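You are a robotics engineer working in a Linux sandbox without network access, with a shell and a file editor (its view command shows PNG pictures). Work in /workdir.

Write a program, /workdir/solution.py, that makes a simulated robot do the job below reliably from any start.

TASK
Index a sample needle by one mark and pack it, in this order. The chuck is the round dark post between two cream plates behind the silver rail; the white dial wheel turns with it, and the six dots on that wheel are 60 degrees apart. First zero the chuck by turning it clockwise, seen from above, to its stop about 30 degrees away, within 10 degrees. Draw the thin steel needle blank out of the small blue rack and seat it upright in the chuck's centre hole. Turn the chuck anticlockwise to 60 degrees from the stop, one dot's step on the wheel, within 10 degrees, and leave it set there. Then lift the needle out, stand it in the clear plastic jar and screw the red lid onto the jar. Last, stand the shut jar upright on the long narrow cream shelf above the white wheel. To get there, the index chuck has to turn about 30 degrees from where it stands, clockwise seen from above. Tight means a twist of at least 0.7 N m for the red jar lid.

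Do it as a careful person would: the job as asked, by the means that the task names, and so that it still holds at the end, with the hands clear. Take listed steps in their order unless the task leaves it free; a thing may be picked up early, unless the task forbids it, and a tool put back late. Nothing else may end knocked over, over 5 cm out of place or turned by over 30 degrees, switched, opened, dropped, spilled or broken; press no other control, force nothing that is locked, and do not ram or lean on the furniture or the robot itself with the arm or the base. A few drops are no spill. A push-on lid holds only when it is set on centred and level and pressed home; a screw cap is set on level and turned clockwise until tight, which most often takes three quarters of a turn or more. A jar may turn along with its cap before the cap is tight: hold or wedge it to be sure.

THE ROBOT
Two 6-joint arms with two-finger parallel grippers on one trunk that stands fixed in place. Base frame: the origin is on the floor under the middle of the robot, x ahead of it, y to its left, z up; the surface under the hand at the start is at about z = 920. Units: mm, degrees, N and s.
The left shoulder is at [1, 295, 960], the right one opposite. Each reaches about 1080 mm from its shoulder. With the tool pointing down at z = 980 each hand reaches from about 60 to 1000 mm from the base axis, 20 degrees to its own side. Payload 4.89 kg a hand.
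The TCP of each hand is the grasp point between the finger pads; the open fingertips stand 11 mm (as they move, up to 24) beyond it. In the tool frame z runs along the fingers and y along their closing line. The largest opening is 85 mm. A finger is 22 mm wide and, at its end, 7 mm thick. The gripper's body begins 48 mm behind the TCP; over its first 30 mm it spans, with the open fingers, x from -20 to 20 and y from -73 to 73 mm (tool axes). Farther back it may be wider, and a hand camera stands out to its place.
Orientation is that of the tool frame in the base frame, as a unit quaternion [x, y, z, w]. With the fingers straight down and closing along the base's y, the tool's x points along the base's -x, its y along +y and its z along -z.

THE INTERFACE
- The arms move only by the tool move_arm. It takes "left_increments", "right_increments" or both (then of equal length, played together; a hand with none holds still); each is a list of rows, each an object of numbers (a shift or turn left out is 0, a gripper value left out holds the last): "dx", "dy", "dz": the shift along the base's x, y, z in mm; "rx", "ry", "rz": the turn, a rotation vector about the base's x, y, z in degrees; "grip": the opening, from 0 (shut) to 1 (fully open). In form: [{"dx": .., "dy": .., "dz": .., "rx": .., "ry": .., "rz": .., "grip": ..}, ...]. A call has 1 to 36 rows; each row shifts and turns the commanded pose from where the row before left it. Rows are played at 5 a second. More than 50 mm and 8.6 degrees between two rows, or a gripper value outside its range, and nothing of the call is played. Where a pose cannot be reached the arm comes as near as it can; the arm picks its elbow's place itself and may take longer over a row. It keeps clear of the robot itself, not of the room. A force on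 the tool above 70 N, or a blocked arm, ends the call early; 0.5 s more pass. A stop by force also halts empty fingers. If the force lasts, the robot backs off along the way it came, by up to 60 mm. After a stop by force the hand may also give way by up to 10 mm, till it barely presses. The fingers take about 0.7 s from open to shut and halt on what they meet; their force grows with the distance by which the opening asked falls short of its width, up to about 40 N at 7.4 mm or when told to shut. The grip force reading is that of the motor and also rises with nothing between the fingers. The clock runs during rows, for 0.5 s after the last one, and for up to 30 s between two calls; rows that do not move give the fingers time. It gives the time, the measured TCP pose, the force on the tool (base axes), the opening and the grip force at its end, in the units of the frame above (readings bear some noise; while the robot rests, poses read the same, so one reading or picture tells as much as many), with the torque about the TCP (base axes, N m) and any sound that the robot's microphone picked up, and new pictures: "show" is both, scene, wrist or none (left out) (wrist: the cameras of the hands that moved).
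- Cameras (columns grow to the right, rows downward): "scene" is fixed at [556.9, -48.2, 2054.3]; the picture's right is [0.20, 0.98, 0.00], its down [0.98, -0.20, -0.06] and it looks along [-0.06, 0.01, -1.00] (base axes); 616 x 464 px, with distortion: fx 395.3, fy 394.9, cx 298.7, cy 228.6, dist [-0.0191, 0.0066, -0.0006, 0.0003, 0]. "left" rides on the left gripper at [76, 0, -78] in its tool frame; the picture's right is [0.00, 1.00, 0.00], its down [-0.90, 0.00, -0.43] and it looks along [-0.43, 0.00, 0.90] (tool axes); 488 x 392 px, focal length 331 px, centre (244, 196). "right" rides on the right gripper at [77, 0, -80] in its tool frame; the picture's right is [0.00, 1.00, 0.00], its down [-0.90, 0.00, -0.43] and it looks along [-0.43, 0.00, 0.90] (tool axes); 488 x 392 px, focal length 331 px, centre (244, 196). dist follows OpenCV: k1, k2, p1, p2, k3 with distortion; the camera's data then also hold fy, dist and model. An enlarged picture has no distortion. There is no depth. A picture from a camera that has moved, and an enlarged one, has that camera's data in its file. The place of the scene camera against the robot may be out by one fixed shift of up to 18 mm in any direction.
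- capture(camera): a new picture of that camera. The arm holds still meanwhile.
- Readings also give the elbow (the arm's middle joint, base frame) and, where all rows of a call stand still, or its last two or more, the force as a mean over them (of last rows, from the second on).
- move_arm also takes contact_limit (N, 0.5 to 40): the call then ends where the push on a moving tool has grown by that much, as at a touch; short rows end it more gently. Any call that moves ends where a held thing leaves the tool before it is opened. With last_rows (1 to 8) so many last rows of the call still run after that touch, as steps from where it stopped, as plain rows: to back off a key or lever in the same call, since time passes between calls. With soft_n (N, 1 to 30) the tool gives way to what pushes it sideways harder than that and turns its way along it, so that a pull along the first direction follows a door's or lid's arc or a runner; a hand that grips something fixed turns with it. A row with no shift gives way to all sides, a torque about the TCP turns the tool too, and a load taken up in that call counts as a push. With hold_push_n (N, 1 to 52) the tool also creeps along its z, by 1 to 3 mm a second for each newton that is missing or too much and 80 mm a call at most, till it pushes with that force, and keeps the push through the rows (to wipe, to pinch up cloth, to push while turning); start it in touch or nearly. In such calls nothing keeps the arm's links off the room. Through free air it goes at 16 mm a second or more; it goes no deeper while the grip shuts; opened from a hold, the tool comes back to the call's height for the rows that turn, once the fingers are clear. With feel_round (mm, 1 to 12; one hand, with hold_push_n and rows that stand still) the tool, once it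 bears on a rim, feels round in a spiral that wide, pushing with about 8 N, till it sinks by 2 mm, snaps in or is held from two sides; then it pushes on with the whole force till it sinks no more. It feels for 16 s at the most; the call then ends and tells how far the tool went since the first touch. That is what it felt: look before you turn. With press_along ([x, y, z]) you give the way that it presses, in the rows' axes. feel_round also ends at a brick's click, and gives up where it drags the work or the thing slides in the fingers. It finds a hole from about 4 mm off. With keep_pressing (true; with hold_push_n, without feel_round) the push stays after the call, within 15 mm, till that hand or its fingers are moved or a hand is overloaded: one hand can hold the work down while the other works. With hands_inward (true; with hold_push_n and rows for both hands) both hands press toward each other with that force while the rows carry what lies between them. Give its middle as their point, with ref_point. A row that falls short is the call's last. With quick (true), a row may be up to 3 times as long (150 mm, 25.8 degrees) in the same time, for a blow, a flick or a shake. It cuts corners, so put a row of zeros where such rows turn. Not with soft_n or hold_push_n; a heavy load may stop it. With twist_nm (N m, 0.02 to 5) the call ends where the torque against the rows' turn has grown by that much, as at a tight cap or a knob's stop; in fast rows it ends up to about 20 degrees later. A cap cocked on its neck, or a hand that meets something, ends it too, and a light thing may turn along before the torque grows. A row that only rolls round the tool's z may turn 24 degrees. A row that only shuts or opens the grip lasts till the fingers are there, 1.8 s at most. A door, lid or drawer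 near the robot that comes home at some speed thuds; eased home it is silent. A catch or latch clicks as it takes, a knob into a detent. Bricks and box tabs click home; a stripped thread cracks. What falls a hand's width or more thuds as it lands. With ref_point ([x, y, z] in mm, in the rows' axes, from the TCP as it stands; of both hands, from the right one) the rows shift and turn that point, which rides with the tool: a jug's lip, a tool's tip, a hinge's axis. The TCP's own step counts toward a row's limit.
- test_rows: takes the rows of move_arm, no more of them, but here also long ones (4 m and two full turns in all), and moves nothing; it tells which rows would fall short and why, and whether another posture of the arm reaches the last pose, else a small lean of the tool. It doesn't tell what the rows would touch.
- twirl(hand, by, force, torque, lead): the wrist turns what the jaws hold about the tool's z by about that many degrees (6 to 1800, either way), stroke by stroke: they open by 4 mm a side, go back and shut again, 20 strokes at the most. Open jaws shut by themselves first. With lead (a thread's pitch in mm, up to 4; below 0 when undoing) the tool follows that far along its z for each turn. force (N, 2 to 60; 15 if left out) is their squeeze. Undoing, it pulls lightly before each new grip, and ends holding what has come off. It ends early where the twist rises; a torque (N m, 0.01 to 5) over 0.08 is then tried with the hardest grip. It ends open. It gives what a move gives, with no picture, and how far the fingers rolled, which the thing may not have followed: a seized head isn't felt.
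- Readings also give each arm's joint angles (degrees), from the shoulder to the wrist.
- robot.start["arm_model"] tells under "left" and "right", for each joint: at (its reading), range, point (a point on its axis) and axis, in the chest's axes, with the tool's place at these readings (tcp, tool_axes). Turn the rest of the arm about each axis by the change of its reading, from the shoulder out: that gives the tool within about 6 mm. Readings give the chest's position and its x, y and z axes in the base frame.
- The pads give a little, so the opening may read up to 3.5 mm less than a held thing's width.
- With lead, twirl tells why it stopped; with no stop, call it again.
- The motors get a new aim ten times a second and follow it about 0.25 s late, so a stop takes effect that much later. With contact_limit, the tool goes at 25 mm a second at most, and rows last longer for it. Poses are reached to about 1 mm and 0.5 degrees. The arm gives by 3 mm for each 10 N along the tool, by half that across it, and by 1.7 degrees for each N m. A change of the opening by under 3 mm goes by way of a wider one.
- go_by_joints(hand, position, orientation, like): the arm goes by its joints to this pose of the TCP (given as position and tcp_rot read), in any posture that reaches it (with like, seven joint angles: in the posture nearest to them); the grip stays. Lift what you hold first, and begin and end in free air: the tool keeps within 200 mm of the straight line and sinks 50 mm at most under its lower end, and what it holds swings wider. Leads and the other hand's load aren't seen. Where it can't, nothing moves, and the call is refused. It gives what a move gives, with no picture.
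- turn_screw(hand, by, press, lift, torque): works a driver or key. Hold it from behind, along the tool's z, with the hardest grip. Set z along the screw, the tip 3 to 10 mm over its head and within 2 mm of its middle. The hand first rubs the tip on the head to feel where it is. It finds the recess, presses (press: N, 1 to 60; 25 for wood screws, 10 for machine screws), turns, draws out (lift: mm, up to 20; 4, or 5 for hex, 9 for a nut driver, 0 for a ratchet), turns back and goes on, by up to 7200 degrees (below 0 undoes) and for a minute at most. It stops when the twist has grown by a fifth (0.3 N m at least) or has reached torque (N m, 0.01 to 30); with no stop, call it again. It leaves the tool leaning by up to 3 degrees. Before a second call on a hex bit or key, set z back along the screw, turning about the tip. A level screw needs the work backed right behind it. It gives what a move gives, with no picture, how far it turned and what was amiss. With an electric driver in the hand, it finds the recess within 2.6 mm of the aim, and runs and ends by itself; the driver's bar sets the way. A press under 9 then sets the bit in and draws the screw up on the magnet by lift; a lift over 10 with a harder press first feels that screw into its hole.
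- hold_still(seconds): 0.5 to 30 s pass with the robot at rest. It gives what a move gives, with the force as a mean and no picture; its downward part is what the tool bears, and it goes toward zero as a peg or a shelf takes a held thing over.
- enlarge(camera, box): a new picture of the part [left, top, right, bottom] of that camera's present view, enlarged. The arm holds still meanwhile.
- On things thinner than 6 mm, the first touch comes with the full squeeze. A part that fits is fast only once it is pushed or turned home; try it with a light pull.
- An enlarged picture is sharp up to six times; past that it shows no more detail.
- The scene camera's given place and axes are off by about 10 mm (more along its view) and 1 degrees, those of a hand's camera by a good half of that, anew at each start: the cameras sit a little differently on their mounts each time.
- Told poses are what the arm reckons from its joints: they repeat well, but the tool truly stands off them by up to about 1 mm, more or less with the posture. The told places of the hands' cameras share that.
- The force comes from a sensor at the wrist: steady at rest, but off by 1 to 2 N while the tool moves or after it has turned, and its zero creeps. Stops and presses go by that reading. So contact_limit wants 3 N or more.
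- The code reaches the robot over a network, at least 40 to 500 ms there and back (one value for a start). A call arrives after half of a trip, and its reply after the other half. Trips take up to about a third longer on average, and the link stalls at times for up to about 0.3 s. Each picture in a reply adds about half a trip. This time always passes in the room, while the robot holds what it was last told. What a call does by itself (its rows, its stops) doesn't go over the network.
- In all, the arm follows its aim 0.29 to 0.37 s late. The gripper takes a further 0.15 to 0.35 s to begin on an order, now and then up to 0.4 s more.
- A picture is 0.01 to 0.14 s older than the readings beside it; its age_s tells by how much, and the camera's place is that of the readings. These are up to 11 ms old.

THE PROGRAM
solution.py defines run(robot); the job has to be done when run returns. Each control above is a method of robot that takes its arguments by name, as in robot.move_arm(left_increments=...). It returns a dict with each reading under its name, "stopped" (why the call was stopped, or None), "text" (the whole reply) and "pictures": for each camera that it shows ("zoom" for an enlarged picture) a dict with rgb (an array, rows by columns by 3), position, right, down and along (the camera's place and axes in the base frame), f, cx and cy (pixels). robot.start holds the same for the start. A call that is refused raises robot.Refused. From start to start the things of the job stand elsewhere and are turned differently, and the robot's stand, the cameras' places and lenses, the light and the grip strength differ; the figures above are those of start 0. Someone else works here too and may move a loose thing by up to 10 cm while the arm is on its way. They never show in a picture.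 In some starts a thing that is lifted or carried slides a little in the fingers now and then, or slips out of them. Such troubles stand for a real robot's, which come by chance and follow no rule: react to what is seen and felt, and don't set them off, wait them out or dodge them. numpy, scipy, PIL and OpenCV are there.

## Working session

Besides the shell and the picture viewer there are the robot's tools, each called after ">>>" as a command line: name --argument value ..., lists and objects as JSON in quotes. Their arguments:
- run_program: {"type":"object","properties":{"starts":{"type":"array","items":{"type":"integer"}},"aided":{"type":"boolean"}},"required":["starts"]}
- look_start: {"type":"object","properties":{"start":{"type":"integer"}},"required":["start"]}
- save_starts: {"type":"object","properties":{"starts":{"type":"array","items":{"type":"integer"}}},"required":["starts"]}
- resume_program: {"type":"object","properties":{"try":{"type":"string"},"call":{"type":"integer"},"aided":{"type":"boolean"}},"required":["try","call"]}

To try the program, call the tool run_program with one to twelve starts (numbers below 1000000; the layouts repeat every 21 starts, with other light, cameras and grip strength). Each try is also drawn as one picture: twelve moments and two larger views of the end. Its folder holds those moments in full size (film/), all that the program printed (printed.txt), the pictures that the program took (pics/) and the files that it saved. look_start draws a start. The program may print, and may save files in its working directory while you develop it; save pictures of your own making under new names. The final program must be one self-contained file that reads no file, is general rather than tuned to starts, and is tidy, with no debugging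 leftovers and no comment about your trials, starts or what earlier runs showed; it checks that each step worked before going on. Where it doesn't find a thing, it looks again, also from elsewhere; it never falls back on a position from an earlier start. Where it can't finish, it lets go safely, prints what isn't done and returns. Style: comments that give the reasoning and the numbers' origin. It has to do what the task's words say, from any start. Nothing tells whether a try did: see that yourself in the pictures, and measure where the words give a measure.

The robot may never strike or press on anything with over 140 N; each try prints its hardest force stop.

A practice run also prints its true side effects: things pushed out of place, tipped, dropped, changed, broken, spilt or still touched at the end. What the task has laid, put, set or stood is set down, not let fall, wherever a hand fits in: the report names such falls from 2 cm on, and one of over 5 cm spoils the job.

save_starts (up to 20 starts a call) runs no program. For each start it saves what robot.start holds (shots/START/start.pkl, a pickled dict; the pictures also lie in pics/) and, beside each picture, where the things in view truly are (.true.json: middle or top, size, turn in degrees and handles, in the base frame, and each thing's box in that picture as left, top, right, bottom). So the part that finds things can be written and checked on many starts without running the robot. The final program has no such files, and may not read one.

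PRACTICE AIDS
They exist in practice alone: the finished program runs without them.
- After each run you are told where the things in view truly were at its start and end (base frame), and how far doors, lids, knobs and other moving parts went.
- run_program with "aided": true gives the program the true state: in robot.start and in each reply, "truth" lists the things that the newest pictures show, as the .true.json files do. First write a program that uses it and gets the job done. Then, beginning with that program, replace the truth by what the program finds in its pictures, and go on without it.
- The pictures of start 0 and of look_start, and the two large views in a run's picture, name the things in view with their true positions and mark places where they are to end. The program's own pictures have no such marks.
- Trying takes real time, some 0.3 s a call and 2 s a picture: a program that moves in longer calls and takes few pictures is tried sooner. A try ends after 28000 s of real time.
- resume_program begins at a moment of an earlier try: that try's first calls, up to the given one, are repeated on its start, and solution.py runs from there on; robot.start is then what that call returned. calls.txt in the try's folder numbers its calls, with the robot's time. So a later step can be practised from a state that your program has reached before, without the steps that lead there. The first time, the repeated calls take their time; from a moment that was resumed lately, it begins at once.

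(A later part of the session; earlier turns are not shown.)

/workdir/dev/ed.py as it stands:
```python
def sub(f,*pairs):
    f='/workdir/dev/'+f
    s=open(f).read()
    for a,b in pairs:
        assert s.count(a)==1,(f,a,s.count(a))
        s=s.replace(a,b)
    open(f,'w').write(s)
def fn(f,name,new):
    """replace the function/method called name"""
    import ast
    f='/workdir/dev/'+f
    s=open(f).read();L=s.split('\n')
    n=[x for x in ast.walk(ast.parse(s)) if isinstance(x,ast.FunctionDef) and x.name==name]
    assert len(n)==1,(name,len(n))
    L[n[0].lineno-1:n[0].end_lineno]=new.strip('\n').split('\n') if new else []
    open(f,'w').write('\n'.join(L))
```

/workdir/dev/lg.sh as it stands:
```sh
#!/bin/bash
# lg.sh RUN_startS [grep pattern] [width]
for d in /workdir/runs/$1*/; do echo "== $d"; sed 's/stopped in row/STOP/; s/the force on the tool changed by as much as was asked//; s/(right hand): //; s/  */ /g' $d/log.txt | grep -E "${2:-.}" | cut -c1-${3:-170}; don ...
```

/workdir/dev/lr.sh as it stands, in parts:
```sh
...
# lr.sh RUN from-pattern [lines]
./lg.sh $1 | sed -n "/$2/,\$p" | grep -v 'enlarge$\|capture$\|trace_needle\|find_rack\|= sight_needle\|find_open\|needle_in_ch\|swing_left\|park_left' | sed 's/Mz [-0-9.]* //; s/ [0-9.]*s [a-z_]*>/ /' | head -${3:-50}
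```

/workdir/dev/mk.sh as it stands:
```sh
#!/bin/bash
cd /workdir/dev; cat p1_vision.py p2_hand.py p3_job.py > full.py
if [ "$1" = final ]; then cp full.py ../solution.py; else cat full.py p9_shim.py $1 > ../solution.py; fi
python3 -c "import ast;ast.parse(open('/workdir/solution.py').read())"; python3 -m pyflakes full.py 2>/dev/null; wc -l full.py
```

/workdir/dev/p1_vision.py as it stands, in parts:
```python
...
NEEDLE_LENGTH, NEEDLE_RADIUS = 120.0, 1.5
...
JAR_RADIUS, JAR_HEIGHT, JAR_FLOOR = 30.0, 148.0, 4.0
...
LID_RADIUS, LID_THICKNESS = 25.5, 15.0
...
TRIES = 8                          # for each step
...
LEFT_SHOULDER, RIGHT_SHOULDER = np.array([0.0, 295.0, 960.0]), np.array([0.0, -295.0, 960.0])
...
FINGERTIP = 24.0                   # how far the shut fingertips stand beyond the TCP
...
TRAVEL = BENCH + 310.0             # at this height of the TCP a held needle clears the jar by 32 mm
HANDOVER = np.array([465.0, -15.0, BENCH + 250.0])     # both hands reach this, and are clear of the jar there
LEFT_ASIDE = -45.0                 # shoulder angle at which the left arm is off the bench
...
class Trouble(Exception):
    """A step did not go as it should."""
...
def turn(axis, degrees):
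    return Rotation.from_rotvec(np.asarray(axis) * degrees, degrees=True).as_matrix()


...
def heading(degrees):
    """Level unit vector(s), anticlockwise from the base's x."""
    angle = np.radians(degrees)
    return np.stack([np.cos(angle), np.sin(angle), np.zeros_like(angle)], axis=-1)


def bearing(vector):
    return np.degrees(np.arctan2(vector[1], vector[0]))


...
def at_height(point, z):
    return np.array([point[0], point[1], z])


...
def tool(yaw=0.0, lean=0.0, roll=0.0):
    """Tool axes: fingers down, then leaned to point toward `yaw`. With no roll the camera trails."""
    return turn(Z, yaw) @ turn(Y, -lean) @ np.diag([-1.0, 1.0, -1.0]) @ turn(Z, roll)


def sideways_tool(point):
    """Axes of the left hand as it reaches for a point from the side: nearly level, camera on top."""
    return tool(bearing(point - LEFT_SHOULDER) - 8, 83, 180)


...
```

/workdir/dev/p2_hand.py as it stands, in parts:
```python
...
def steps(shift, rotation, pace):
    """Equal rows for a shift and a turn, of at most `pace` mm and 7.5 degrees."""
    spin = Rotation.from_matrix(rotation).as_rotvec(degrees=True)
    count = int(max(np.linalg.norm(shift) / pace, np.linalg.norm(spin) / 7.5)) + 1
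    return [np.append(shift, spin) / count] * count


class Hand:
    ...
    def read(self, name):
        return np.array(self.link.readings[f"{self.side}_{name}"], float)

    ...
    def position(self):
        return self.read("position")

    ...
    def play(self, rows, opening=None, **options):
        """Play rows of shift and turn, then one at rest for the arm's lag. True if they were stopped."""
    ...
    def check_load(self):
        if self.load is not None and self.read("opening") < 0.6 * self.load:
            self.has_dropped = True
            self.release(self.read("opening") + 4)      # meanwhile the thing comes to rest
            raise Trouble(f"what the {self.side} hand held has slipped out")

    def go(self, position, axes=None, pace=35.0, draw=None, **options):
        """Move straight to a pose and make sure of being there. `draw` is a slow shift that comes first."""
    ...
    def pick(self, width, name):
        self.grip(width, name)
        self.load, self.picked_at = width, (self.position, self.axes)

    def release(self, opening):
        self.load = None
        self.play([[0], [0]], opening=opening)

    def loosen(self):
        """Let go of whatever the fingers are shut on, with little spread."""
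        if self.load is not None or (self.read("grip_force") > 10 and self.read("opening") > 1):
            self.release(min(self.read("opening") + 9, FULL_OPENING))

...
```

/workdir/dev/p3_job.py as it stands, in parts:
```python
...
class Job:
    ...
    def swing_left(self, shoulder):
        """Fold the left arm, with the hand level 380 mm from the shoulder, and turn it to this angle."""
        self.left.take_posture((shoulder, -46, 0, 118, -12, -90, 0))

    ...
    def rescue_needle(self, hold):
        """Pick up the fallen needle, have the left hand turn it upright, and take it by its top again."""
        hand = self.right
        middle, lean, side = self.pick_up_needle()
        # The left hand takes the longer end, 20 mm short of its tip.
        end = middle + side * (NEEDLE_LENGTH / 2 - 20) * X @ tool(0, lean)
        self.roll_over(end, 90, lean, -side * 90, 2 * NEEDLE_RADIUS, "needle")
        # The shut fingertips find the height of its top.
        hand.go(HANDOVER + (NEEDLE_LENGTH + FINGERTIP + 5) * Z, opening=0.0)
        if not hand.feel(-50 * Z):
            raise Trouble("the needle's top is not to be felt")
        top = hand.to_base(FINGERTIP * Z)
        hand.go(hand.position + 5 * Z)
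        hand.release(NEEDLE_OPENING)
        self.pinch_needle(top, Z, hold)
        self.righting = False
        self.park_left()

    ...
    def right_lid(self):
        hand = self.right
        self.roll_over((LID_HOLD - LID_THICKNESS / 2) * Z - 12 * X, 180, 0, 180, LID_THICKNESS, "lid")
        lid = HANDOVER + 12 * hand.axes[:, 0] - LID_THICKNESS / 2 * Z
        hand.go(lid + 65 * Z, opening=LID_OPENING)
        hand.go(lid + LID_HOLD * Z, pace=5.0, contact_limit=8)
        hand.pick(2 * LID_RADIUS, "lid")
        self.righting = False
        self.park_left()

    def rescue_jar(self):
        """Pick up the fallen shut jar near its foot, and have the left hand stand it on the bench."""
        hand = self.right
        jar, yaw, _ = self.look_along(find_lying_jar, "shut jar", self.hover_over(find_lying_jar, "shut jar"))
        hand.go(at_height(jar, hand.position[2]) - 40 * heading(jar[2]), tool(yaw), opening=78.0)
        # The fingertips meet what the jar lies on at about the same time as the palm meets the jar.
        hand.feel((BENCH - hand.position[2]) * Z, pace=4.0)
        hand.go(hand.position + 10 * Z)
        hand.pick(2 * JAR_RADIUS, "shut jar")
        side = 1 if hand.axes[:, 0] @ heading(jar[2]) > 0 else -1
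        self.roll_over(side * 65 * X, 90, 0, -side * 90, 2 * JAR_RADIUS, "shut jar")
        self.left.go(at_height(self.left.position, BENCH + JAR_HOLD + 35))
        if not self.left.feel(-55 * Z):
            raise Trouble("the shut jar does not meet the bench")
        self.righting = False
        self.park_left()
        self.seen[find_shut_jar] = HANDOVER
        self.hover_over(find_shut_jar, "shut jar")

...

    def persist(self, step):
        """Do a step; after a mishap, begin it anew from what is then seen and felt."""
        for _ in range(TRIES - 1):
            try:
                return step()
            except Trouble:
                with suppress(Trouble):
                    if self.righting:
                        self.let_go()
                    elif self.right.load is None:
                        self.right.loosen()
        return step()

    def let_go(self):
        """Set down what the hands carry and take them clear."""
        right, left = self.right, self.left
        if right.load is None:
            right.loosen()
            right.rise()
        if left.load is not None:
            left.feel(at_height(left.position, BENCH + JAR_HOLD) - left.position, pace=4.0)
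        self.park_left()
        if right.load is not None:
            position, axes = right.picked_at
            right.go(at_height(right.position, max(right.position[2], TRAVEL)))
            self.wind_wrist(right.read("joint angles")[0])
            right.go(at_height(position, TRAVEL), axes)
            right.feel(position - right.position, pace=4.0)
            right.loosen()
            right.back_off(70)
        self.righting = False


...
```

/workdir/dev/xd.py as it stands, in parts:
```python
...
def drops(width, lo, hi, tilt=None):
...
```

>>> run_program --starts '[0,3,11,17,9,14,15,4]' --aided true

```text
start 0: the program ran to its end; ended at 556 s after 296 calls; force stops 0; side effects: none; picture: runs/044_start0/film.png
truly, at the start (base frame, mm): index chuck middle [685.0, -183.0, 1006.0], turned to 30.0 degrees (shut 0.0, open 240.0); needle blank middle [366.0, 167.0, 986.0], turned -90.0 degrees; index chuck bore top [685.0, -183.0, 1000.0], turned -60.0 degrees; needle jar middle [459.0, 0.0, 994.0], turned 25.0 degrees; narrow feed shelf top [800.0, -40.0, 1078.0], turned -90.0 degrees; blue needle rack middle [400.0, 169.0, 942.0], turned 0.0 degrees; banded card pack middle [402.0, 295.0, 957.0], turned -90.0 degrees; red jar lid middle [380.0, -200.0, 927.0], turned -90.0 degrees; card holder middle [400.0, 295.0, 950.0], turned -90.0 degrees; needle pallet middle [711.0, -372.0, 1196.0], turned -90.0 degrees; white index wheel middle [654.0, 18.0, 975.0], turned to 30.0 degrees (shut 0.0, open 240.0); needle pallet middle [710.0, -371.0, 1176.0], turned -91.0 degrees; needle pallet middle [711.0, -373.0, 1155.0], turned -90.0 degrees
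truly, at the end (base frame, mm): index chuck middle [685.0, -183.0, 1006.0], turned to 30.0 degrees (shut 0.0, open 240.0); needle blank middle [363.0, -94.0, 922.0], turned -60.0 degrees; index chuck bore top [685.0, -183.0, 1000.0], turned -60.0 degrees; needle jar middle [468.0, 69.0, 994.0], turned 24.0 degrees; narrow feed shelf top [800.0, -40.0, 1078.0], turned -90.0 degrees; red jar lid middle [380.0, -200.0, 927.0], turned -90.0 degrees; blue needle rack middle [400.0, 168.0, 942.0], turned 0.0 degrees; white index wheel middle [654.0, 18.0, 975.0], turned to 30.0 degrees (shut 0.0, open 240.0); banded card pack middle [402.0, 295.0, 957.0], turned -90.0 degrees; card holder middle [400.0, 295.0, 950.0], turned -90.0 degrees; needle pallet middle [710.0, -371.0, 1053.0], turned -91.0 degrees; needle pallet middle [710.0, -372.0, 1012.0], turned -90.0 degrees; needle pallet middle [711.0, -373.0, 1033.0], turned -90.0 degrees; needle pallet middle [711.0, -371.0, 992.0], turned -91.0 degrees; needle pallet middle [711.0, -372.0, 1073.0], turned -90.0 degrees; needle pallet middle [710.0, -373.0, 971.0], turned -90.0 degrees
truly, parts that move: index chuck turns from 0 (shut) to 240 (open) degrees: 30 at the start, 30 to 30 on the way, 30 at the end; white index wheel turns from 0 (shut) to 240 (open) degrees: 30 at the start, 30 to 30 on the way, 30 at the end
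Stopped: the needle does not go down into the jar. Not done: standing the needle in the jar; setting the lid on the jar; screwing the lid down; tightening the lid; standing the jar on the shelf

start 3: the program ran to its end; ended at 233 s after 124 calls; force stops 0; side effects: none; picture: runs/044_start3/film.png
truly, at the start (base frame, mm): index chuck middle [685.0, -183.0, 1006.0], turned to 30.0 degrees (shut 0.0, open 240.0); needle blank middle [415.0, 98.0, 986.0], turned -90.0 degrees; index chuck bore top [685.0, -183.0, 1000.0], turned -60.0 degrees; needle jar middle [334.0, -26.0, 994.0], turned 120.0 degrees; narrow feed shelf top [800.0, -40.0, 1078.0], turned -90.0 degrees; needle pallet middle [711.0, -372.0, 1196.0], turned -90.0 degrees; needle pallet middle [710.0, -371.0, 1176.0], turned -91.0 degrees; blue needle rack middle [449.0, 100.0, 942.0], turned 0.0 degrees; red jar lid middle [380.0, -200.0, 927.0], turned -90.0 degrees; needle pallet middle [711.0, -373.0, 1155.0], turned -90.0 degrees; needle pallet middle [710.0, -372.0, 1135.0], turned -90.0 degrees; needle pallet middle [711.0, -371.0, 1114.0], turned -91.0 degrees; needle pallet middle [710.0, -373.0, 1094.0], turned -90.0 degrees; needle pallet middle [711.0, -372.0, 1073.0], turned -90.0 degrees; needle pallet middle [710.0, -371.0, 1053.0], turned -91.0 degrees; banded card pack middle [402.0, 295.0, 957.0], turned -90.0 degrees
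truly, at the end (base frame, mm): index chuck middle [685.0, -183.0, 1006.0], turned to 30.0 degrees (shut 0.0, open 240.0); needle blank middle [443.0, 166.0, 983.0], turned 156.0 degrees; index chuck bore top [685.0, -183.0, 1000.0], turned -60.0 degrees; needle jar middle [454.0, 164.0, 994.0], turned 120.0 degrees; narrow feed shelf top [800.0, -40.0, 1078.0], turned -90.0 degrees; blue needle rack middle [449.0, 100.0, 942.0], turned 0.0 degrees; banded card pack middle [402.0, 295.0, 957.0], turned -90.0 degrees; card holder middle [400.0, 295.0, 950.0], turned -90.0 degrees; white index wheel middle [654.0, 18.0, 975.0], turned to 30.0 degrees (shut 0.0, open 240.0); red jar lid middle [380.0, -200.0, 927.0], turned -90.0 degrees
truly, parts that move: index chuck turns from 0 (shut) to 240 (open) degrees: 30 at the start, 30 to 30 on the way, 30 at the end; white index wheel turns from 0 (shut) to 240 (open) degrees: 30 at the start, 30 to 30 on the way, 30 at the end

start 11: the program crashed; ended at 77 s after 48 calls; force stops 0; side effects: none; picture: runs/044_start11/film.png
truly, at the start (base frame, mm): index chuck middle [685.0, -133.0, 1006.0], turned to 30.0 degrees (shut 0.0, open 240.0); needle blank middle [440.0, 149.0, 986.0], turned -90.0 degrees; index chuck bore top [685.0, -133.0, 1000.0], turned -60.0 degrees; needle jar middle [401.0, -229.0, 994.0], turned 21.0 degrees; narrow feed shelf top [800.0, 10.0, 1078.0], turned -90.0 degrees; needle pallet middle [711.0, -322.0, 1196.0], turned -90.0 degrees; needle pallet middle [710.0, -321.0, 1176.0], turned -90.0 degrees; needle pallet middle [711.0, -323.0, 1155.0], turned -89.0 degrees; needle pallet middle [710.0, -322.0, 1135.0], turned -90.0 degrees; blue needle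 rack middle [477.0, 150.0, 942.0], turned 0.0 degrees; needle pallet middle [711.0, -321.0, 1114.0], turned -91.0 degrees; needle pallet middle [710.0, -323.0, 1094.0], turned -90.0 degrees; red jar lid middle [380.0, -150.0, 927.0], turned -90.0 degrees; needle pallet middle [711.0, -322.0, 1073.0], turned -90.0 degrees; white index wheel middle [654.0, 68.0, 975.0], turned to 30.0 degrees (shut 0.0, open 240.0); needle pallet middle [710.0, -321.0, 1053.0], turned -90.0 degrees
truly, at the end (base frame, mm): index chuck middle [685.0, -133.0, 1006.0], turned to 30.0 degrees (shut 0.0, open 240.0); needle blank middle [496.0, 46.0, 931.0], turned -79.0 degrees; index chuck bore top [685.0, -133.0, 1000.0], turned -60.0 degrees; needle jar middle [401.0, -229.0, 994.0], turned 21.0 degrees; narrow feed shelf top [800.0, 10.0, 1078.0], turned -90.0 degrees; blue needle rack middle [477.0, 150.0, 942.0], turned 0.0 degrees; white index wheel middle [654.0, 68.0, 975.0], turned to 30.0 degrees (shut 0.0, open 240.0); banded card pack middle [402.0, 345.0, 957.0], turned -90.0 degrees; card holder middle [400.0, 345.0, 950.0], turned -90.0 degrees; red jar lid middle [380.0, -150.0, 927.0], turned -90.0 degrees
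truly, parts that move: index chuck turns from 0 (shut) to 240 (open) degrees: 30 at the start, 30 to 30 on the way, 30 at the end; white index wheel turns from 0 (shut) to 240 (open) degrees: 30 at the start, 30 to 30 on the way, 30 at the end
Traceback (most recent call last):
  File "solution.py", line 1471, in run
    try: _run(Proxy())
         ~~~~^^^^^^^^^
  File "solution.py", line 1390, in run
    job.persist(step)
    ~~~~~~~~~~~^^^^^^
  File "solution.py", line 1347, in persist
    return step()
  File "solution.py", line 1478, in _seat
    n=s.needle_in_rack(); s.draw_needle(*n,RACK_DEPTH,TOP_HOLD,to=n[0])
                          ~~~~~~~~~~~~~^^^^^^^^^^^^^^^^^^^^^^^^^^^^^^^^
TypeError: Value after * must be an iterable, not NoneType

start 17: the program ran to its end; ended at 222 s after 124 calls; force stops 0; side effects: none; picture: runs/044_start17/film.png
truly, at the start (base frame, mm): index chuck middle [685.0, -133.0, 1006.0], turned to 30.0 degrees (shut 0.0, open 240.0); needle blank middle [366.0, 105.0, 986.0], turned -90.0 degrees; index chuck bore top [685.0, -133.0, 1000.0], turned -60.0 degrees; needle jar middle [464.0, -107.0, 994.0], turned -134.0 degrees; narrow feed shelf top [800.0, 10.0, 1078.0], turned -90.0 degrees; blue needle rack middle [400.0, 107.0, 942.0], turned 0.0 degrees; red jar lid middle [380.0, -150.0, 927.0], turned -90.0 degrees; needle pallet middle [711.0, -322.0, 1196.0], turned -90.0 degrees; needle pallet middle [710.0, -321.0, 1176.0], turned -90.0 degrees; white index wheel middle [654.0, 68.0, 975.0], turned to 30.0 degrees (shut 0.0, open 240.0); needle pallet middle [711.0, -323.0, 1155.0], turned -89.0 degrees
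truly, at the end (base frame, mm): index chuck middle [685.0, -133.0, 1006.0], turned to 30.0 degrees (shut 0.0, open 240.0); needle blank middle [453.0, -156.0, 984.0], turned 9.0 degrees; index chuck bore top [685.0, -133.0, 1000.0], turned -60.0 degrees; needle jar middle [454.0, -157.0, 994.0], turned -134.0 degrees; narrow feed shelf top [800.0, 10.0, 1078.0], turned -90.0 degrees; red jar lid middle [380.0, -150.0, 927.0], turned -90.0 degrees; needle pallet middle [710.0, -322.0, 1135.0], turned -90.0 degrees; needle pallet middle [711.0, -321.0, 1114.0], turned -91.0 degrees; needle pallet middle [711.0, -323.0, 1155.0], turned -89.0 degrees; needle pallet middle [710.0, -321.0, 1176.0], turned -90.0 degrees; needle pallet middle [710.0, -323.0, 1094.0], turned -90.0 degrees; needle pallet middle [711.0, -322.0, 1196.0], turned -90.0 degrees; needle pallet middle [711.0, -322.0, 1073.0], turned -90.0 degrees; needle pallet middle [710.0, -321.0, 1053.0], turned -90.0 degrees; needle pallet middle [711.0, -323.0, 1033.0], turned -90.0 degrees; needle pallet middle [710.0, -322.0, 1012.0], turned -90.0 degrees
truly, parts that move: index chuck turns from 0 (shut) to 240 (open) degrees: 30 at the start, 30 to 30 on the way, 30 at the end; white index wheel turns from 0 (shut) to 240 (open) degrees: 30 at the start, 30 to 30 on the way, 30 at the end

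start 9: the program ran to its end; ended at 223 s after 124 calls; force stops 0; side effects: none; picture: runs/044_start9/film.png
truly, at the start (base frame, mm): index chuck middle [685.0, -133.0, 1006.0], turned to 30.0 degrees (shut 0.0, open 240.0); needle blank middle [366.0, 220.0, 986.0], turned -90.0 degrees; index chuck bore top [685.0, -133.0, 1000.0], turned -60.0 degrees; needle jar middle [398.0, 104.0, 994.0], turned 128.0 degrees; narrow feed shelf top [800.0, 10.0, 1078.0], turned -90.0 degrees; blue needle rack middle [400.0, 222.0, 942.0], turned 0.0 degrees; banded card pack middle [402.0, 345.0, 957.0], turned -90.0 degrees; card holder middle [400.0, 345.0, 950.0], turned -90.0 degrees; red jar lid middle [380.0, -150.0, 927.0], turned -90.0 degrees; needle pallet middle [711.0, -322.0, 1196.0], turned -90.0 degrees; white index wheel middle [654.0, 68.0, 975.0], turned to 30.0 degrees (shut 0.0, open 240.0); needle pallet middle [710.0, -321.0, 1176.0], turned -90.0 degrees; needle pallet middle [711.0, -323.0, 1155.0], turned -89.0 degrees; needle pallet middle [710.0, -322.0, 1135.0], turned -90.0 degrees; needle pallet middle [711.0, -321.0, 1114.0], turned -91.0 degrees
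truly, at the end (base frame, mm): index chuck middle [685.0, -133.0, 1006.0], turned to 30.0 degrees (shut 0.0, open 240.0); needle blank middle [430.0, 82.0, 983.0], turned -136.0 degrees; index chuck bore top [685.0, -133.0, 1000.0], turned -60.0 degrees; needle jar middle [429.0, 94.0, 994.0], turned 128.0 degrees; narrow feed shelf top [800.0, 10.0, 1078.0], turned -90.0 degrees; blue needle rack middle [401.0, 222.0, 942.0], turned 0.0 degrees; white index wheel middle [654.0, 68.0, 975.0], turned to 30.0 degrees (shut 0.0, open 240.0); banded card pack middle [402.0, 345.0, 957.0], turned -90.0 degrees; card holder middle [400.0, 345.0, 950.0], turned -90.0 degrees
truly, parts that move: index chuck turns from 0 (shut) to 240 (open) degrees: 30 at the start, 30 to 30 on the way, 30 at the end; white index wheel turns from 0 (shut) to 240 (open) degrees: 30 at the start, 30 to 30 on the way, 30 at the end

start 14: the program ran to its end; ended at 232 s after 126 calls; force stops 0; side effects: none; picture: runs/044_start14/film.png
truly, at the start (base frame, mm): index chuck middle [685.0, -133.0, 1006.0], turned to 30.0 degrees (shut 0.0, open 240.0); needle blank middle [440.0, 148.0, 986.0], turned -90.0 degrees; index chuck bore top [685.0, -133.0, 1000.0], turned -60.0 degrees; needle jar middle [452.0, -60.0, 994.0], turned 2.0 degrees; narrow feed shelf top [800.0, 10.0, 1078.0], turned -90.0 degrees; needle pallet middle [711.0, -322.0, 1196.0], turned -90.0 degrees; needle pallet middle [710.0, -321.0, 1176.0], turned -91.0 degrees; needle pallet middle [711.0, -323.0, 1155.0], turned -90.0 degrees; needle pallet middle [710.0, -322.0, 1135.0], turned -90.0 degrees; needle pallet middle [711.0, -321.0, 1114.0], turned -91.0 degrees; needle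 pallet middle [710.0, -323.0, 1094.0], turned -90.0 degrees; needle pallet middle [711.0, -322.0, 1073.0], turned -90.0 degrees; needle pallet middle [710.0, -321.0, 1053.0], turned -91.0 degrees; needle pallet middle [711.0, -323.0, 1033.0], turned -90.0 degrees; blue needle rack middle [474.0, 150.0, 942.0], turned 0.0 degrees; needle pallet middle [710.0, -322.0, 1012.0], turned -90.0 degrees
truly, at the end (base frame, mm): index chuck middle [685.0, -133.0, 1006.0], turned to 30.0 degrees (shut 0.0, open 240.0); needle blank middle [445.0, 1.0, 983.0], turned 82.0 degrees; index chuck bore top [685.0, -133.0, 1000.0], turned -60.0 degrees; needle jar middle [433.0, 0.0, 994.0], turned 2.0 degrees; narrow feed shelf top [800.0, 10.0, 1078.0], turned -90.0 degrees; red jar lid middle [380.0, -150.0, 927.0], turned -90.0 degrees; blue needle rack middle [475.0, 150.0, 942.0], turned 0.0 degrees; white index wheel middle [654.0, 68.0, 975.0], turned to 30.0 degrees (shut 0.0, open 240.0); banded card pack middle [402.0, 345.0, 957.0], turned -90.0 degrees; card holder middle [400.0, 345.0, 950.0], turned -90.0 degrees; needle pallet middle [710.0, -322.0, 1135.0], turned -90.0 degrees; needle pallet middle [711.0, -321.0, 1114.0], turned -91.0 degrees; needle pallet middle [710.0, -321.0, 1176.0], turned -91.0 degrees; needle pallet middle [711.0, -323.0, 1155.0], turned -90.0 degrees; needle pallet middle [710.0, -323.0, 1094.0], turned -90.0 degrees; needle pallet middle [711.0, -322.0, 1196.0], turned -90.0 degrees
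truly, parts that move: index chuck turns from 0 (shut) to 240 (open) degrees: 30 at the start, 30 to 30 on the way, 30 at the end; white index wheel turns from 0 (shut) to 240 (open) degrees: 30 at the start, 30 to 30 on the way, 30 at the end

start 15: the program ran to its end; ended at 221 s after 126 calls; force stops 0; side effects: none; picture: runs/044_start15/film.png
truly, at the start (base frame, mm): index chuck middle [685.0, -133.0, 1006.0], turned to 30.0 degrees (shut 0.0, open 240.0); needle blank middle [366.0, 116.0, 986.0], turned -90.0 degrees; index chuck bore top [685.0, -133.0, 1000.0], turned -60.0 degrees; needle jar middle [311.0, 25.0, 994.0], turned 172.0 degrees; narrow feed shelf top [800.0, 10.0, 1078.0], turned -90.0 degrees; blue needle rack middle [400.0, 118.0, 942.0], turned 0.0 degrees; red jar lid middle [380.0, -150.0, 927.0], turned -90.0 degrees; needle pallet middle [711.0, -322.0, 1196.0], turned -90.0 degrees; needle pallet middle [710.0, -321.0, 1176.0], turned -91.0 degrees; banded card pack middle [402.0, 345.0, 957.0], turned -90.0 degrees; needle pallet middle [711.0, -323.0, 1155.0], turned -90.0 degrees; needle pallet middle [710.0, -322.0, 1135.0], turned -90.0 degrees; white index wheel middle [654.0, 68.0, 975.0], turned to 30.0 degrees (shut 0.0, open 240.0); card holder middle [400.0, 345.0, 950.0], turned -90.0 degrees
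truly, at the end (base frame, mm): index chuck middle [685.0, -133.0, 1006.0], turned to 30.0 degrees (shut 0.0, open 240.0); needle blank middle [464.0, 200.0, 983.0], turned -26.0 degrees; needle jar middle [461.0, 188.0, 994.0], turned 172.0 degrees; narrow feed shelf top [800.0, 10.0, 1078.0], turned -90.0 degrees; blue needle rack middle [400.0, 118.0, 942.0], turned 0.0 degrees; banded card pack middle [402.0, 345.0, 957.0], turned -90.0 degrees; card holder middle [400.0, 345.0, 950.0], turned -90.0 degrees; white index wheel middle [654.0, 68.0, 975.0], turned to 30.0 degrees (shut 0.0, open 240.0); red jar lid middle [380.0, -150.0, 927.0], turned -90.0 degrees
truly, parts that move: index chuck turns from 0 (shut) to 240 (open) degrees: 30 at the start, 30 to 30 on the way, 30 at the end; white index wheel turns from 0 (shut) to 240 (open) degrees: 30 at the start, 30 to 30 on the way, 30 at the end

start 4: the program ran to its end; ended at 205 s after 124 calls; force stops 0; side effects: none; picture: runs/044_start4/film.png
truly, at the start (base frame, mm): index chuck middle [685.0, -133.0, 1006.0], turned to 30.0 degrees (shut 0.0, open 240.0); needle blank middle [366.0, 183.0, 986.0], turned -90.0 degrees; index chuck bore top [685.0, -133.0, 1000.0], turned -60.0 degrees; needle jar middle [430.0, -11.0, 994.0], turned -74.0 degrees; narrow feed shelf top [800.0, 10.0, 1078.0], turned -90.0 degrees; blue needle rack middle [400.0, 185.0, 942.0], turned 0.0 degrees; red jar lid middle [380.0, -150.0, 927.0], turned -90.0 degrees; banded card pack middle [402.0, 345.0, 957.0], turned -90.0 degrees; needle pallet middle [711.0, -322.0, 1196.0], turned -90.0 degrees; card holder middle [400.0, 345.0, 950.0], turned -90.0 degrees; white index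 wheel middle [654.0, 68.0, 975.0], turned to 30.0 degrees (shut 0.0, open 240.0); needle pallet middle [710.0, -321.0, 1176.0], turned -90.0 degrees; needle pallet middle [711.0, -323.0, 1155.0], turned -89.0 degrees; needle pallet middle [710.0, -322.0, 1135.0], turned -90.0 degrees; needle pallet middle [711.0, -321.0, 1114.0], turned -91.0 degrees
truly, at the end (base frame, mm): index chuck middle [685.0, -133.0, 1006.0], turned to 30.0 degrees (shut 0.0, open 240.0); needle blank middle [401.0, -81.0, 983.0], turned -66.0 degrees; index chuck bore top [685.0, -133.0, 1000.0], turned -60.0 degrees; needle jar middle [399.0, -71.0, 994.0], turned -74.0 degrees; narrow feed shelf top [800.0, 10.0, 1078.0], turned -90.0 degrees; red jar lid middle [380.0, -150.0, 927.0], turned -90.0 degrees; blue needle rack middle [400.0, 185.0, 942.0], turned 0.0 degrees; white index wheel middle [654.0, 68.0, 975.0], turned to 30.0 degrees (shut 0.0, open 240.0); needle pallet middle [710.0, -322.0, 1135.0], turned -90.0 degrees; needle pallet middle [711.0, -321.0, 1114.0], turned -91.0 degrees; needle pallet middle [710.0, -321.0, 1176.0], turned -90.0 degrees; needle pallet middle [711.0, -323.0, 1155.0], turned -89.0 degrees; needle pallet middle [710.0, -323.0, 1094.0], turned -90.0 degrees; needle pallet middle [711.0, -322.0, 1196.0], turned -90.0 degrees; needle pallet middle [711.0, -322.0, 1073.0], turned -90.0 degrees; needle pallet middle [710.0, -321.0, 1053.0], turned -90.0 degrees
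truly, parts that move: index chuck turns from 0 (shut) to 240 (open) degrees: 30 at the start, 30 to 30 on the way, 30 at the end; white index wheel turns from 0 (shut) to 240 (open) degrees: 30 at the start, 30 to 30 on the way, 30 at the end
```

```bash
cd /workdir/dev && ./lg.sh 044 'TROUBLE' 120 | uniq -c; ./lg.sh 044_start0 'roll_over|rescue_needle r|rescue_needle>(feel|pinch|rel)|pinch_needle|TROUBLE|TRUE needle b|stand_needle_in_jar( r|>feel)|park' 170 | sed 's/Mz [-0-9.]* //' | head -44;  ./lg.sh 044_start11 . 150 | sed -n '/draw_needle r/,$p' | head -24
```

```text
      1 == /workdir/runs/044_start0/
      1 !!! TROUBLE what the right hand held has slipped out
      1 !!! TROUBLE the right hand met something on its way
      1 !!! TROUBLE the jar is not where it was seen
      1 !!! TROUBLE the right hand can't reach [ 498. 22. 1194.]
      1 !!! TROUBLE the right hand can't reach [ 492. 16. 1230.]
      1 !!! TROUBLE the needle does not go down into the jar
      1 !!! TROUBLE the right hand can't reach [ 498. 22. 1194.]
      1 !!! TROUBLE the right hand can't reach [ 490. 14. 1230.]
      1 !!! TROUBLE the needle does not go down into the jar
      1 !!! TROUBLE the right hand can't reach [ 498. 22. 1193.]
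      1 !!! TROUBLE the right hand can't reach [ 490. 15. 1230.]
      1 !!! TROUBLE the needle does not go down into the jar
      1 == /workdir/runs/044_start11/
      1 !!! TROUBLE what the right hand held has slipped out
      1 == /workdir/runs/044_start14/
      1 == /workdir/runs/044_start15/
      1 == /workdir/runs/044_start17/
      1 == /workdir/runs/044_start3/
      1 == /workdir/runs/044_start4/
      1 == /workdir/runs/044_start9/
== /workdir/runs/044_start0/
1 8.2s park_left>swing_left l [ 452. 461.4 1358. ] F[-0.5 -2.6 3.9] o85.0 j6 3 
 TRUE needle blank [366. 167. 986. 3.] -90.0 
2 10.0s park_left>swing_left l [ 379.9 550. 1301.8] F[-0.4 -2. 3.5] o85.0 j6 0 
34 55.1s draw_needle>pinch_needle r [ 369.7 163.3 1055.7] F[-0.3 0.3 -0.4] o24.1 j6 94 
35 56.9s pinch_needle>grip r [ 369.7 163.4 1055.8] F[-0.2 0.5 -0.3] o3.1 j6 94 
 TRUE needle blank [509. 177. 922. 90.] -22.0 
78 138.3s rescue_needle>roll_over r [ 498.6 150.1 1195.1] F[ 0.1 -0.2 -0.7] o3.1 j6 -27 
79 140.7s rescue_needle>roll_over r [ 420.3 -64.7 1192.6] F[0.2 0.2 0.7] o3.1 j6 -22 
80 145.3s roll_over>swing_left l [ 250.8 132.3 1301.9] F[-2.9 -2.5 3.3] o85.0 j6 0 
81 148.9s rescue_needle>roll_over l [ 390.2 36.3 1170.8] F[ 0.8 -0.9 3.2] o43.0 j6 -90 
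82 151.2s rescue_needle>roll_over l [ 457.6 -9.6 1170. ] F[ 0.4 -0.8 2.7] o43.0 j6 -90 
83 153.4s roll_over>release l [ 457.5 -9.5 1169.5] F[ 1.2 -0.7 3. ] o2.8 j6 -91 
!!! TROUBLE what the right hand held has slipped out
 TRUE needle blank [ 439. -44. 1170. 90.] -41.0 in tool [-19.8 0.5 38.9]
!!! TROUBLE the right hand met something on its way
!!! TROUBLE the jar is not where it was seen
119 205.9s park_left>release l [ 457.6 -8.2 1167.2] F[ 2. 2.5 -6.8] o84.3 j6 -90 {'heard': 'thud'}
 TRUE needle blank [370. -89. 922. 90.] -58.0 
120 207.7s let_go>park_left l [ 399.9 30.4 1171.2] F[ 0.8 -0.9 2.9] o85.0 j6 -90 
121 212.9s park_left>swing_left l [ 251.1 132.8 1302.8] F[-2.4 -2.5 2.9] o85.0 j6 0 
122 217.5s park_left>swing_left l [ 379.7 550.9 1300.8] F[-0.4 -2.3 3.1] o85.0 j6 0 
172 305.9s rescue_needle>roll_over r [ 377.9 -85.2 1194.1] F[-0.2 -0.1 -0.2] o3.1 j6 -1 
173 307.8s rescue_needle>roll_over r [ 491.2 16. 1193.2] F[ 0.1 0. -0.2] o3.1 j6 -10 {'right hand out of reach, approached as far as the arm can': 'row 5 (row 5:
174 308.8s rescue_needle>roll_over r [ 492. 16.4 1192.4] F[ 0.3 -0.2 -0.8] o3.1 j6 -10 {'right hand out of reach, approached as far as the arm can': 'row 1 (row 
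!!! TROUBLE the right hand can't reach [ 498. 22. 1194.]
!!! TROUBLE the right hand can't reach [ 492. 16. 1230.]
180 317.0s stand_needle_in_jar r [ 468.4 68.9 1219.2] F[-0.3 -1.5 -0.1] o3.1 j6 38 
181 319.0s stand_needle_in_jar r [ 468.9 67.8 1113.2] F[-0.3 -1.4 0.7] o3.1 j6 38 
183 321.7s stand_needle_in_jar>feel r [ 469.3 68.8 1092.1] F[-0.7 -0.3 1.3] o3.1 j6 38 STOP 8 
 TRUE needle blank [ 474. 69. 1070. 91.] -89.0 in tool [-4.7 0.2 22.1]
!!! TROUBLE the needle does not go down into the jar
 TRUE needle blank [368. -90. 922. 90.] -59.0 in tool [-19.9 0.3 50.5]
225 411.1s rescue_needle>roll_over r [ 376.3 -86.1 1194.7] F[ 0. 0. -0.4] o3.1 j6 0 
226 413.0s rescue_needle>roll_over r [ 489.3 14.7 1193. ] F[ 0.2 -0.1 -0.2] o3.1 j6 -10 {'right hand out of reach, approached as far as the arm can': 'row 5 (row
227 414.0s rescue_needle>roll_over r [ 490. 14. 1192.8] F[ 0.5 -0.5 0.2] o3.1 j6 -10 {'right hand out of reach, approached as far as the arm can': 'row 1 (row 1:
!!! TROUBLE the right hand can't reach [ 498. 22. 1194.]
!!! TROUBLE the right hand can't reach [ 490. 14. 1230.]
233 422.2s stand_needle_in_jar r [ 469.2 68.8 1219.6] F[-0.1 -2.1 0. ] o3.1 j6 38 
234 424.2s stand_needle_in_jar r [ 469.6 67.8 1112.8] F[-0.2 -1.4 0.6] o3.1 j6 38 
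236 426.8s stand_needle_in_jar>feel r [ 469.4 67.8 1091.8] F[0. 0.6 0.9] o3.1 j6 38 STOP 7 
 TRUE needle blank [ 473. 68. 1070. 91.] -89.0 in tool [-3.6 0.1 21.8]
!!! TROUBLE the needle does not go down into the jar
 TRUE needle blank [365. -93. 922. 90.] -59.0 in tool [-17.6 0.1 51. ]
32 50.7s draw_needle r [ 437.2 144.2 1075.8] F[-1.3 1.1 -1.4] Mz 0.0 o24.5 j6 -1 
33 draw_needle enlarge
 trace_needle ([440.2 148.2 969. ] [ 438. 146.2 1032.9] 0.52) 
34 53.0s draw_needle>pinch_needle r [ 437.7 145. 1055.8] F[ 0. -0.2 0.3] Mz 0.01 o24.5 j6 -1 
35 55.0s pinch_needle>grip r [ 437.7 145. 1055.8] F[0.2 0.1 0.3] Mz 0.03 o3.2 j6 -1 
36 58.0s draw_needle r [ 439.8 148.9 1230.1] F[ 0.2 0. -0.5] Mz 0.0 o3.2 j6 -1 
37 59.8s r [ 450.1 20.5 1229.5] F[0.6 0.1 0.3] Mz 0.0 o3.2 j6 0 
38 61.8s r [ 449.9 20.2 1068.3] F[-0.4 -1.1 0. ] Mz -0.01 o0.0 j6 0 STOP 6 the held thing left the tool {'heard': 'thud'}
 TRUE needle blank [496. 46. 931. 81.] -79.0 
39 63.6s release r [ 450.1 20.2 1068.7] F[ 0. -0.2 -0.1] Mz -0.01 o4.0 j6 0 
!!! TROUBLE what the right hand held has slipped out
40 65.6s search r [ 449.6 20.7 1230.2] F[ 0.5 -0.5 -0.3] Mz -0.02 o4.0 j6 0 
41 67.7s search r [ 370.5 0.2 1309.9] F[ 1. -1.9 0.7] Mz 0.0 o4.0 j6 38 
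42 search capture
 find_open_jar [ 401.4 -230.8 920. ] 
43 70.2s needle_in_rack>hover_over r [ 477. 148.6 1230.4] F[ 0.7 -2. 1.5] Mz 0.02 o4.0 j6 43 
44 needle_in_rack>hover_over capture
 find_rack [477.4 148.6 0.1] 
45 72.7s needle_in_rack>sight_needle r [ 477.1 148.9 1110. ] F[ 1.6 -3.3 3. ] Mz 0.02 o24.0 j6 88 
46 needle_in_rack>sight_needle enlarge
 trace_needle ([442.5 148.8 969. ] [ 437.2 147.3 1033. ] 0.05) 
 trace_needle ([465.2 148.4 969. ] [ 465.8 148.9 1033. ] 0.06) 
 trace_needle ([489.3 148.5 969. ] [ 487. 145.6 1033. ] 0.07) 
 trace_needle ([513.3 148.5 969. ] [ 509. 141.2 1033. ] 0.06) 
```

```bash
cd /workdir/dev && ./lg.sh 044_start0 . 230 | sed -n '/^83 /,/^87 /p'; ./lg.sh 044_start0 . 130 | sed -n '/^10[0-9] /,/^119 /p' | grep 'find_\|TROUB' | head -20
```

```text
83 153.4s roll_over>release l [ 457.5 -9.5 1169.5] F[ 1.2 -0.7 3. ] Mz 0.15 o2.8 j6 -91 
84 154.8s release>release r [ 420.1 -65.7 1193.7] F[-0.2 0.8 3.9] Mz -0.02 o0.0 j6 -22 
!!! TROUBLE what the right hand held has slipped out
85 156.0s let_go r [ 420.1 -66.3 1202.4] F[-0.4 0.4 1. ] Mz -0.02 o2.8 j6 -21 STOP 3 the held thing left the tool 
 TRUE needle blank [ 439. -44. 1170. 90.] -41.0 in tool [-19.8 0.5 38.9]
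!!! TROUBLE the right hand met something on its way
86 157.6s stand_needle_in_jar>needle_in_chuck r [ 419.8 -66.1 1229.1] F[0.5 1.3 0.6] Mz 0.0 o2.8 j6 -19 
87 160.5s stand_needle_in_jar>needle_in_chuck r [ 686. -184.2 1229.5] F[0.5 2.2 0.9] Mz 0.02 o2.8 j6 9 
 find_open_jar None 
 find_open_jar None 
 find_open_jar [459.6 -0.3 920. ] 
 find_open_jar None 
 find_open_jar None 
 find_open_jar [459.6 -0.8 920. ] 
 find_open_jar None 
 find_open_jar None 
 find_open_jar [459.8 -0.5 920. ] 
 find_open_jar None 
!!! TROUBLE the jar is not where it was seen
```

```bash
cd /workdir/dev && cat > e3.py <<'EOF'
from ed import *
sub('p2_hand.py',('self.read("opening") + 4)      #','self.read("opening") + 7)      #'))
fn('p3_job.py','roll_over','''
    def roll_over(self, hold, yaw, lean, rolls, width, name):
        """Pass the right hand's load to the left, which rolls it about its own level line of approach.

        The left takes it at `hold`, a point in the right tool's frame, with the right hand at `yaw` from that line.
        It goes from the first of `rolls` to the second; a growing roll brings up what lay to the line's left.
        """
        right, left = self.right, self.left
        line = bearing(sideways_tool(HANDOVER)[:, 2])
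        self.righting = True
        right.go(at_height(right.position, HANDOVER[2] + FINGERTIP), draw=20 * Z)
        for part in sorted({90, yaw}):      # by way of 90 degrees the wrist never runs out
            right.go(HANDOVER - tool(line + part, lean) @ hold, tool(line + part, lean))
        self.swing_left(-bearing(HANDOVER - LEFT_SHOULDER))
        axes = turn(heading(line), rolls[0]) @ sideways_tool(HANDOVER)
        left.go(HANDOVER - 90 * axes[:, 2], axes, opening=min(width + 40, 78))
        left.go(HANDOVER - 10 * axes[:, 2], pace=15.0)
        # As the left shuts it may pull the thing out of the right's fingers, and that is no mishap.
        carried, right.load = right.load, None
        left.release(0.0)
        right.release(carried + 9)
        right.go(right.position + 160 * Z, tool(line + yaw), draw=30 * Z)
        left.pick(width, name)
        if left.play(steps(0 * X, turn(heading(line), (rolls[1] - rolls[0]) / 2), 1.0) * 2,
                     ref_point=(HANDOVER - left.position).tolist()):
            raise Trouble(f"the {name} met something as it was turned")
''')
fn('p3_job.py','persist','''
    def persist(self, step):
        """Do a step; after a mishap, begin it anew from what is then seen and felt."""
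        for remaining in reversed(range(TRIES)):
            try:
                if self.righting:
                    self.let_go()
                elif self.right.load is None:
                    self.right.loosen()
                return step()
            except Trouble:
                if not remaining:
                    raise
''')
sub('p1_vision.py',("HANDOVER = np.array([465.0, -15.0,","HANDOVER = np.array([440.0, -45.0,"))
sub('p3_job.py',
('''        self.roll_over(end, 90, lean, -side * 90, 2 * NEEDLE_RADIUS, "needle")''',
 '''        # With half of its lean the right arm neither runs out of reach nor crowds its shoulder.
        self.roll_over(end, 90, lean / 2, (side * 90 - lean / 2, 0), 2 * NEEDLE_RADIUS, "needle")'''),
('180, 0, 180, LID_THICKNESS','180, 0, (-90, 90), LID_THICKNESS'),
('90, 0, -side * 90, 2 * JAR_RADIUS','90, 0, (side * 90, 0), 2 * JAR_RADIUS'),
('''            right.go(at_height(right.position, max(right.position[2], TRAVEL)))
''','''            right.play(steps(max(TRAVEL - right.position[2], 0) * Z, np.eye(3), 20.0))
'''))
EOF
python3 e3.py && cat xd.py > x3.py && cat >> x3.py <<'EOF'
SKIP=('zero_chuck','seat_needle','index_chuck','stand_needle_in_jar')
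drops(51.0, 60, 650)
EOF
./mk.sh x3.py
```

```text
1397 full.py
```

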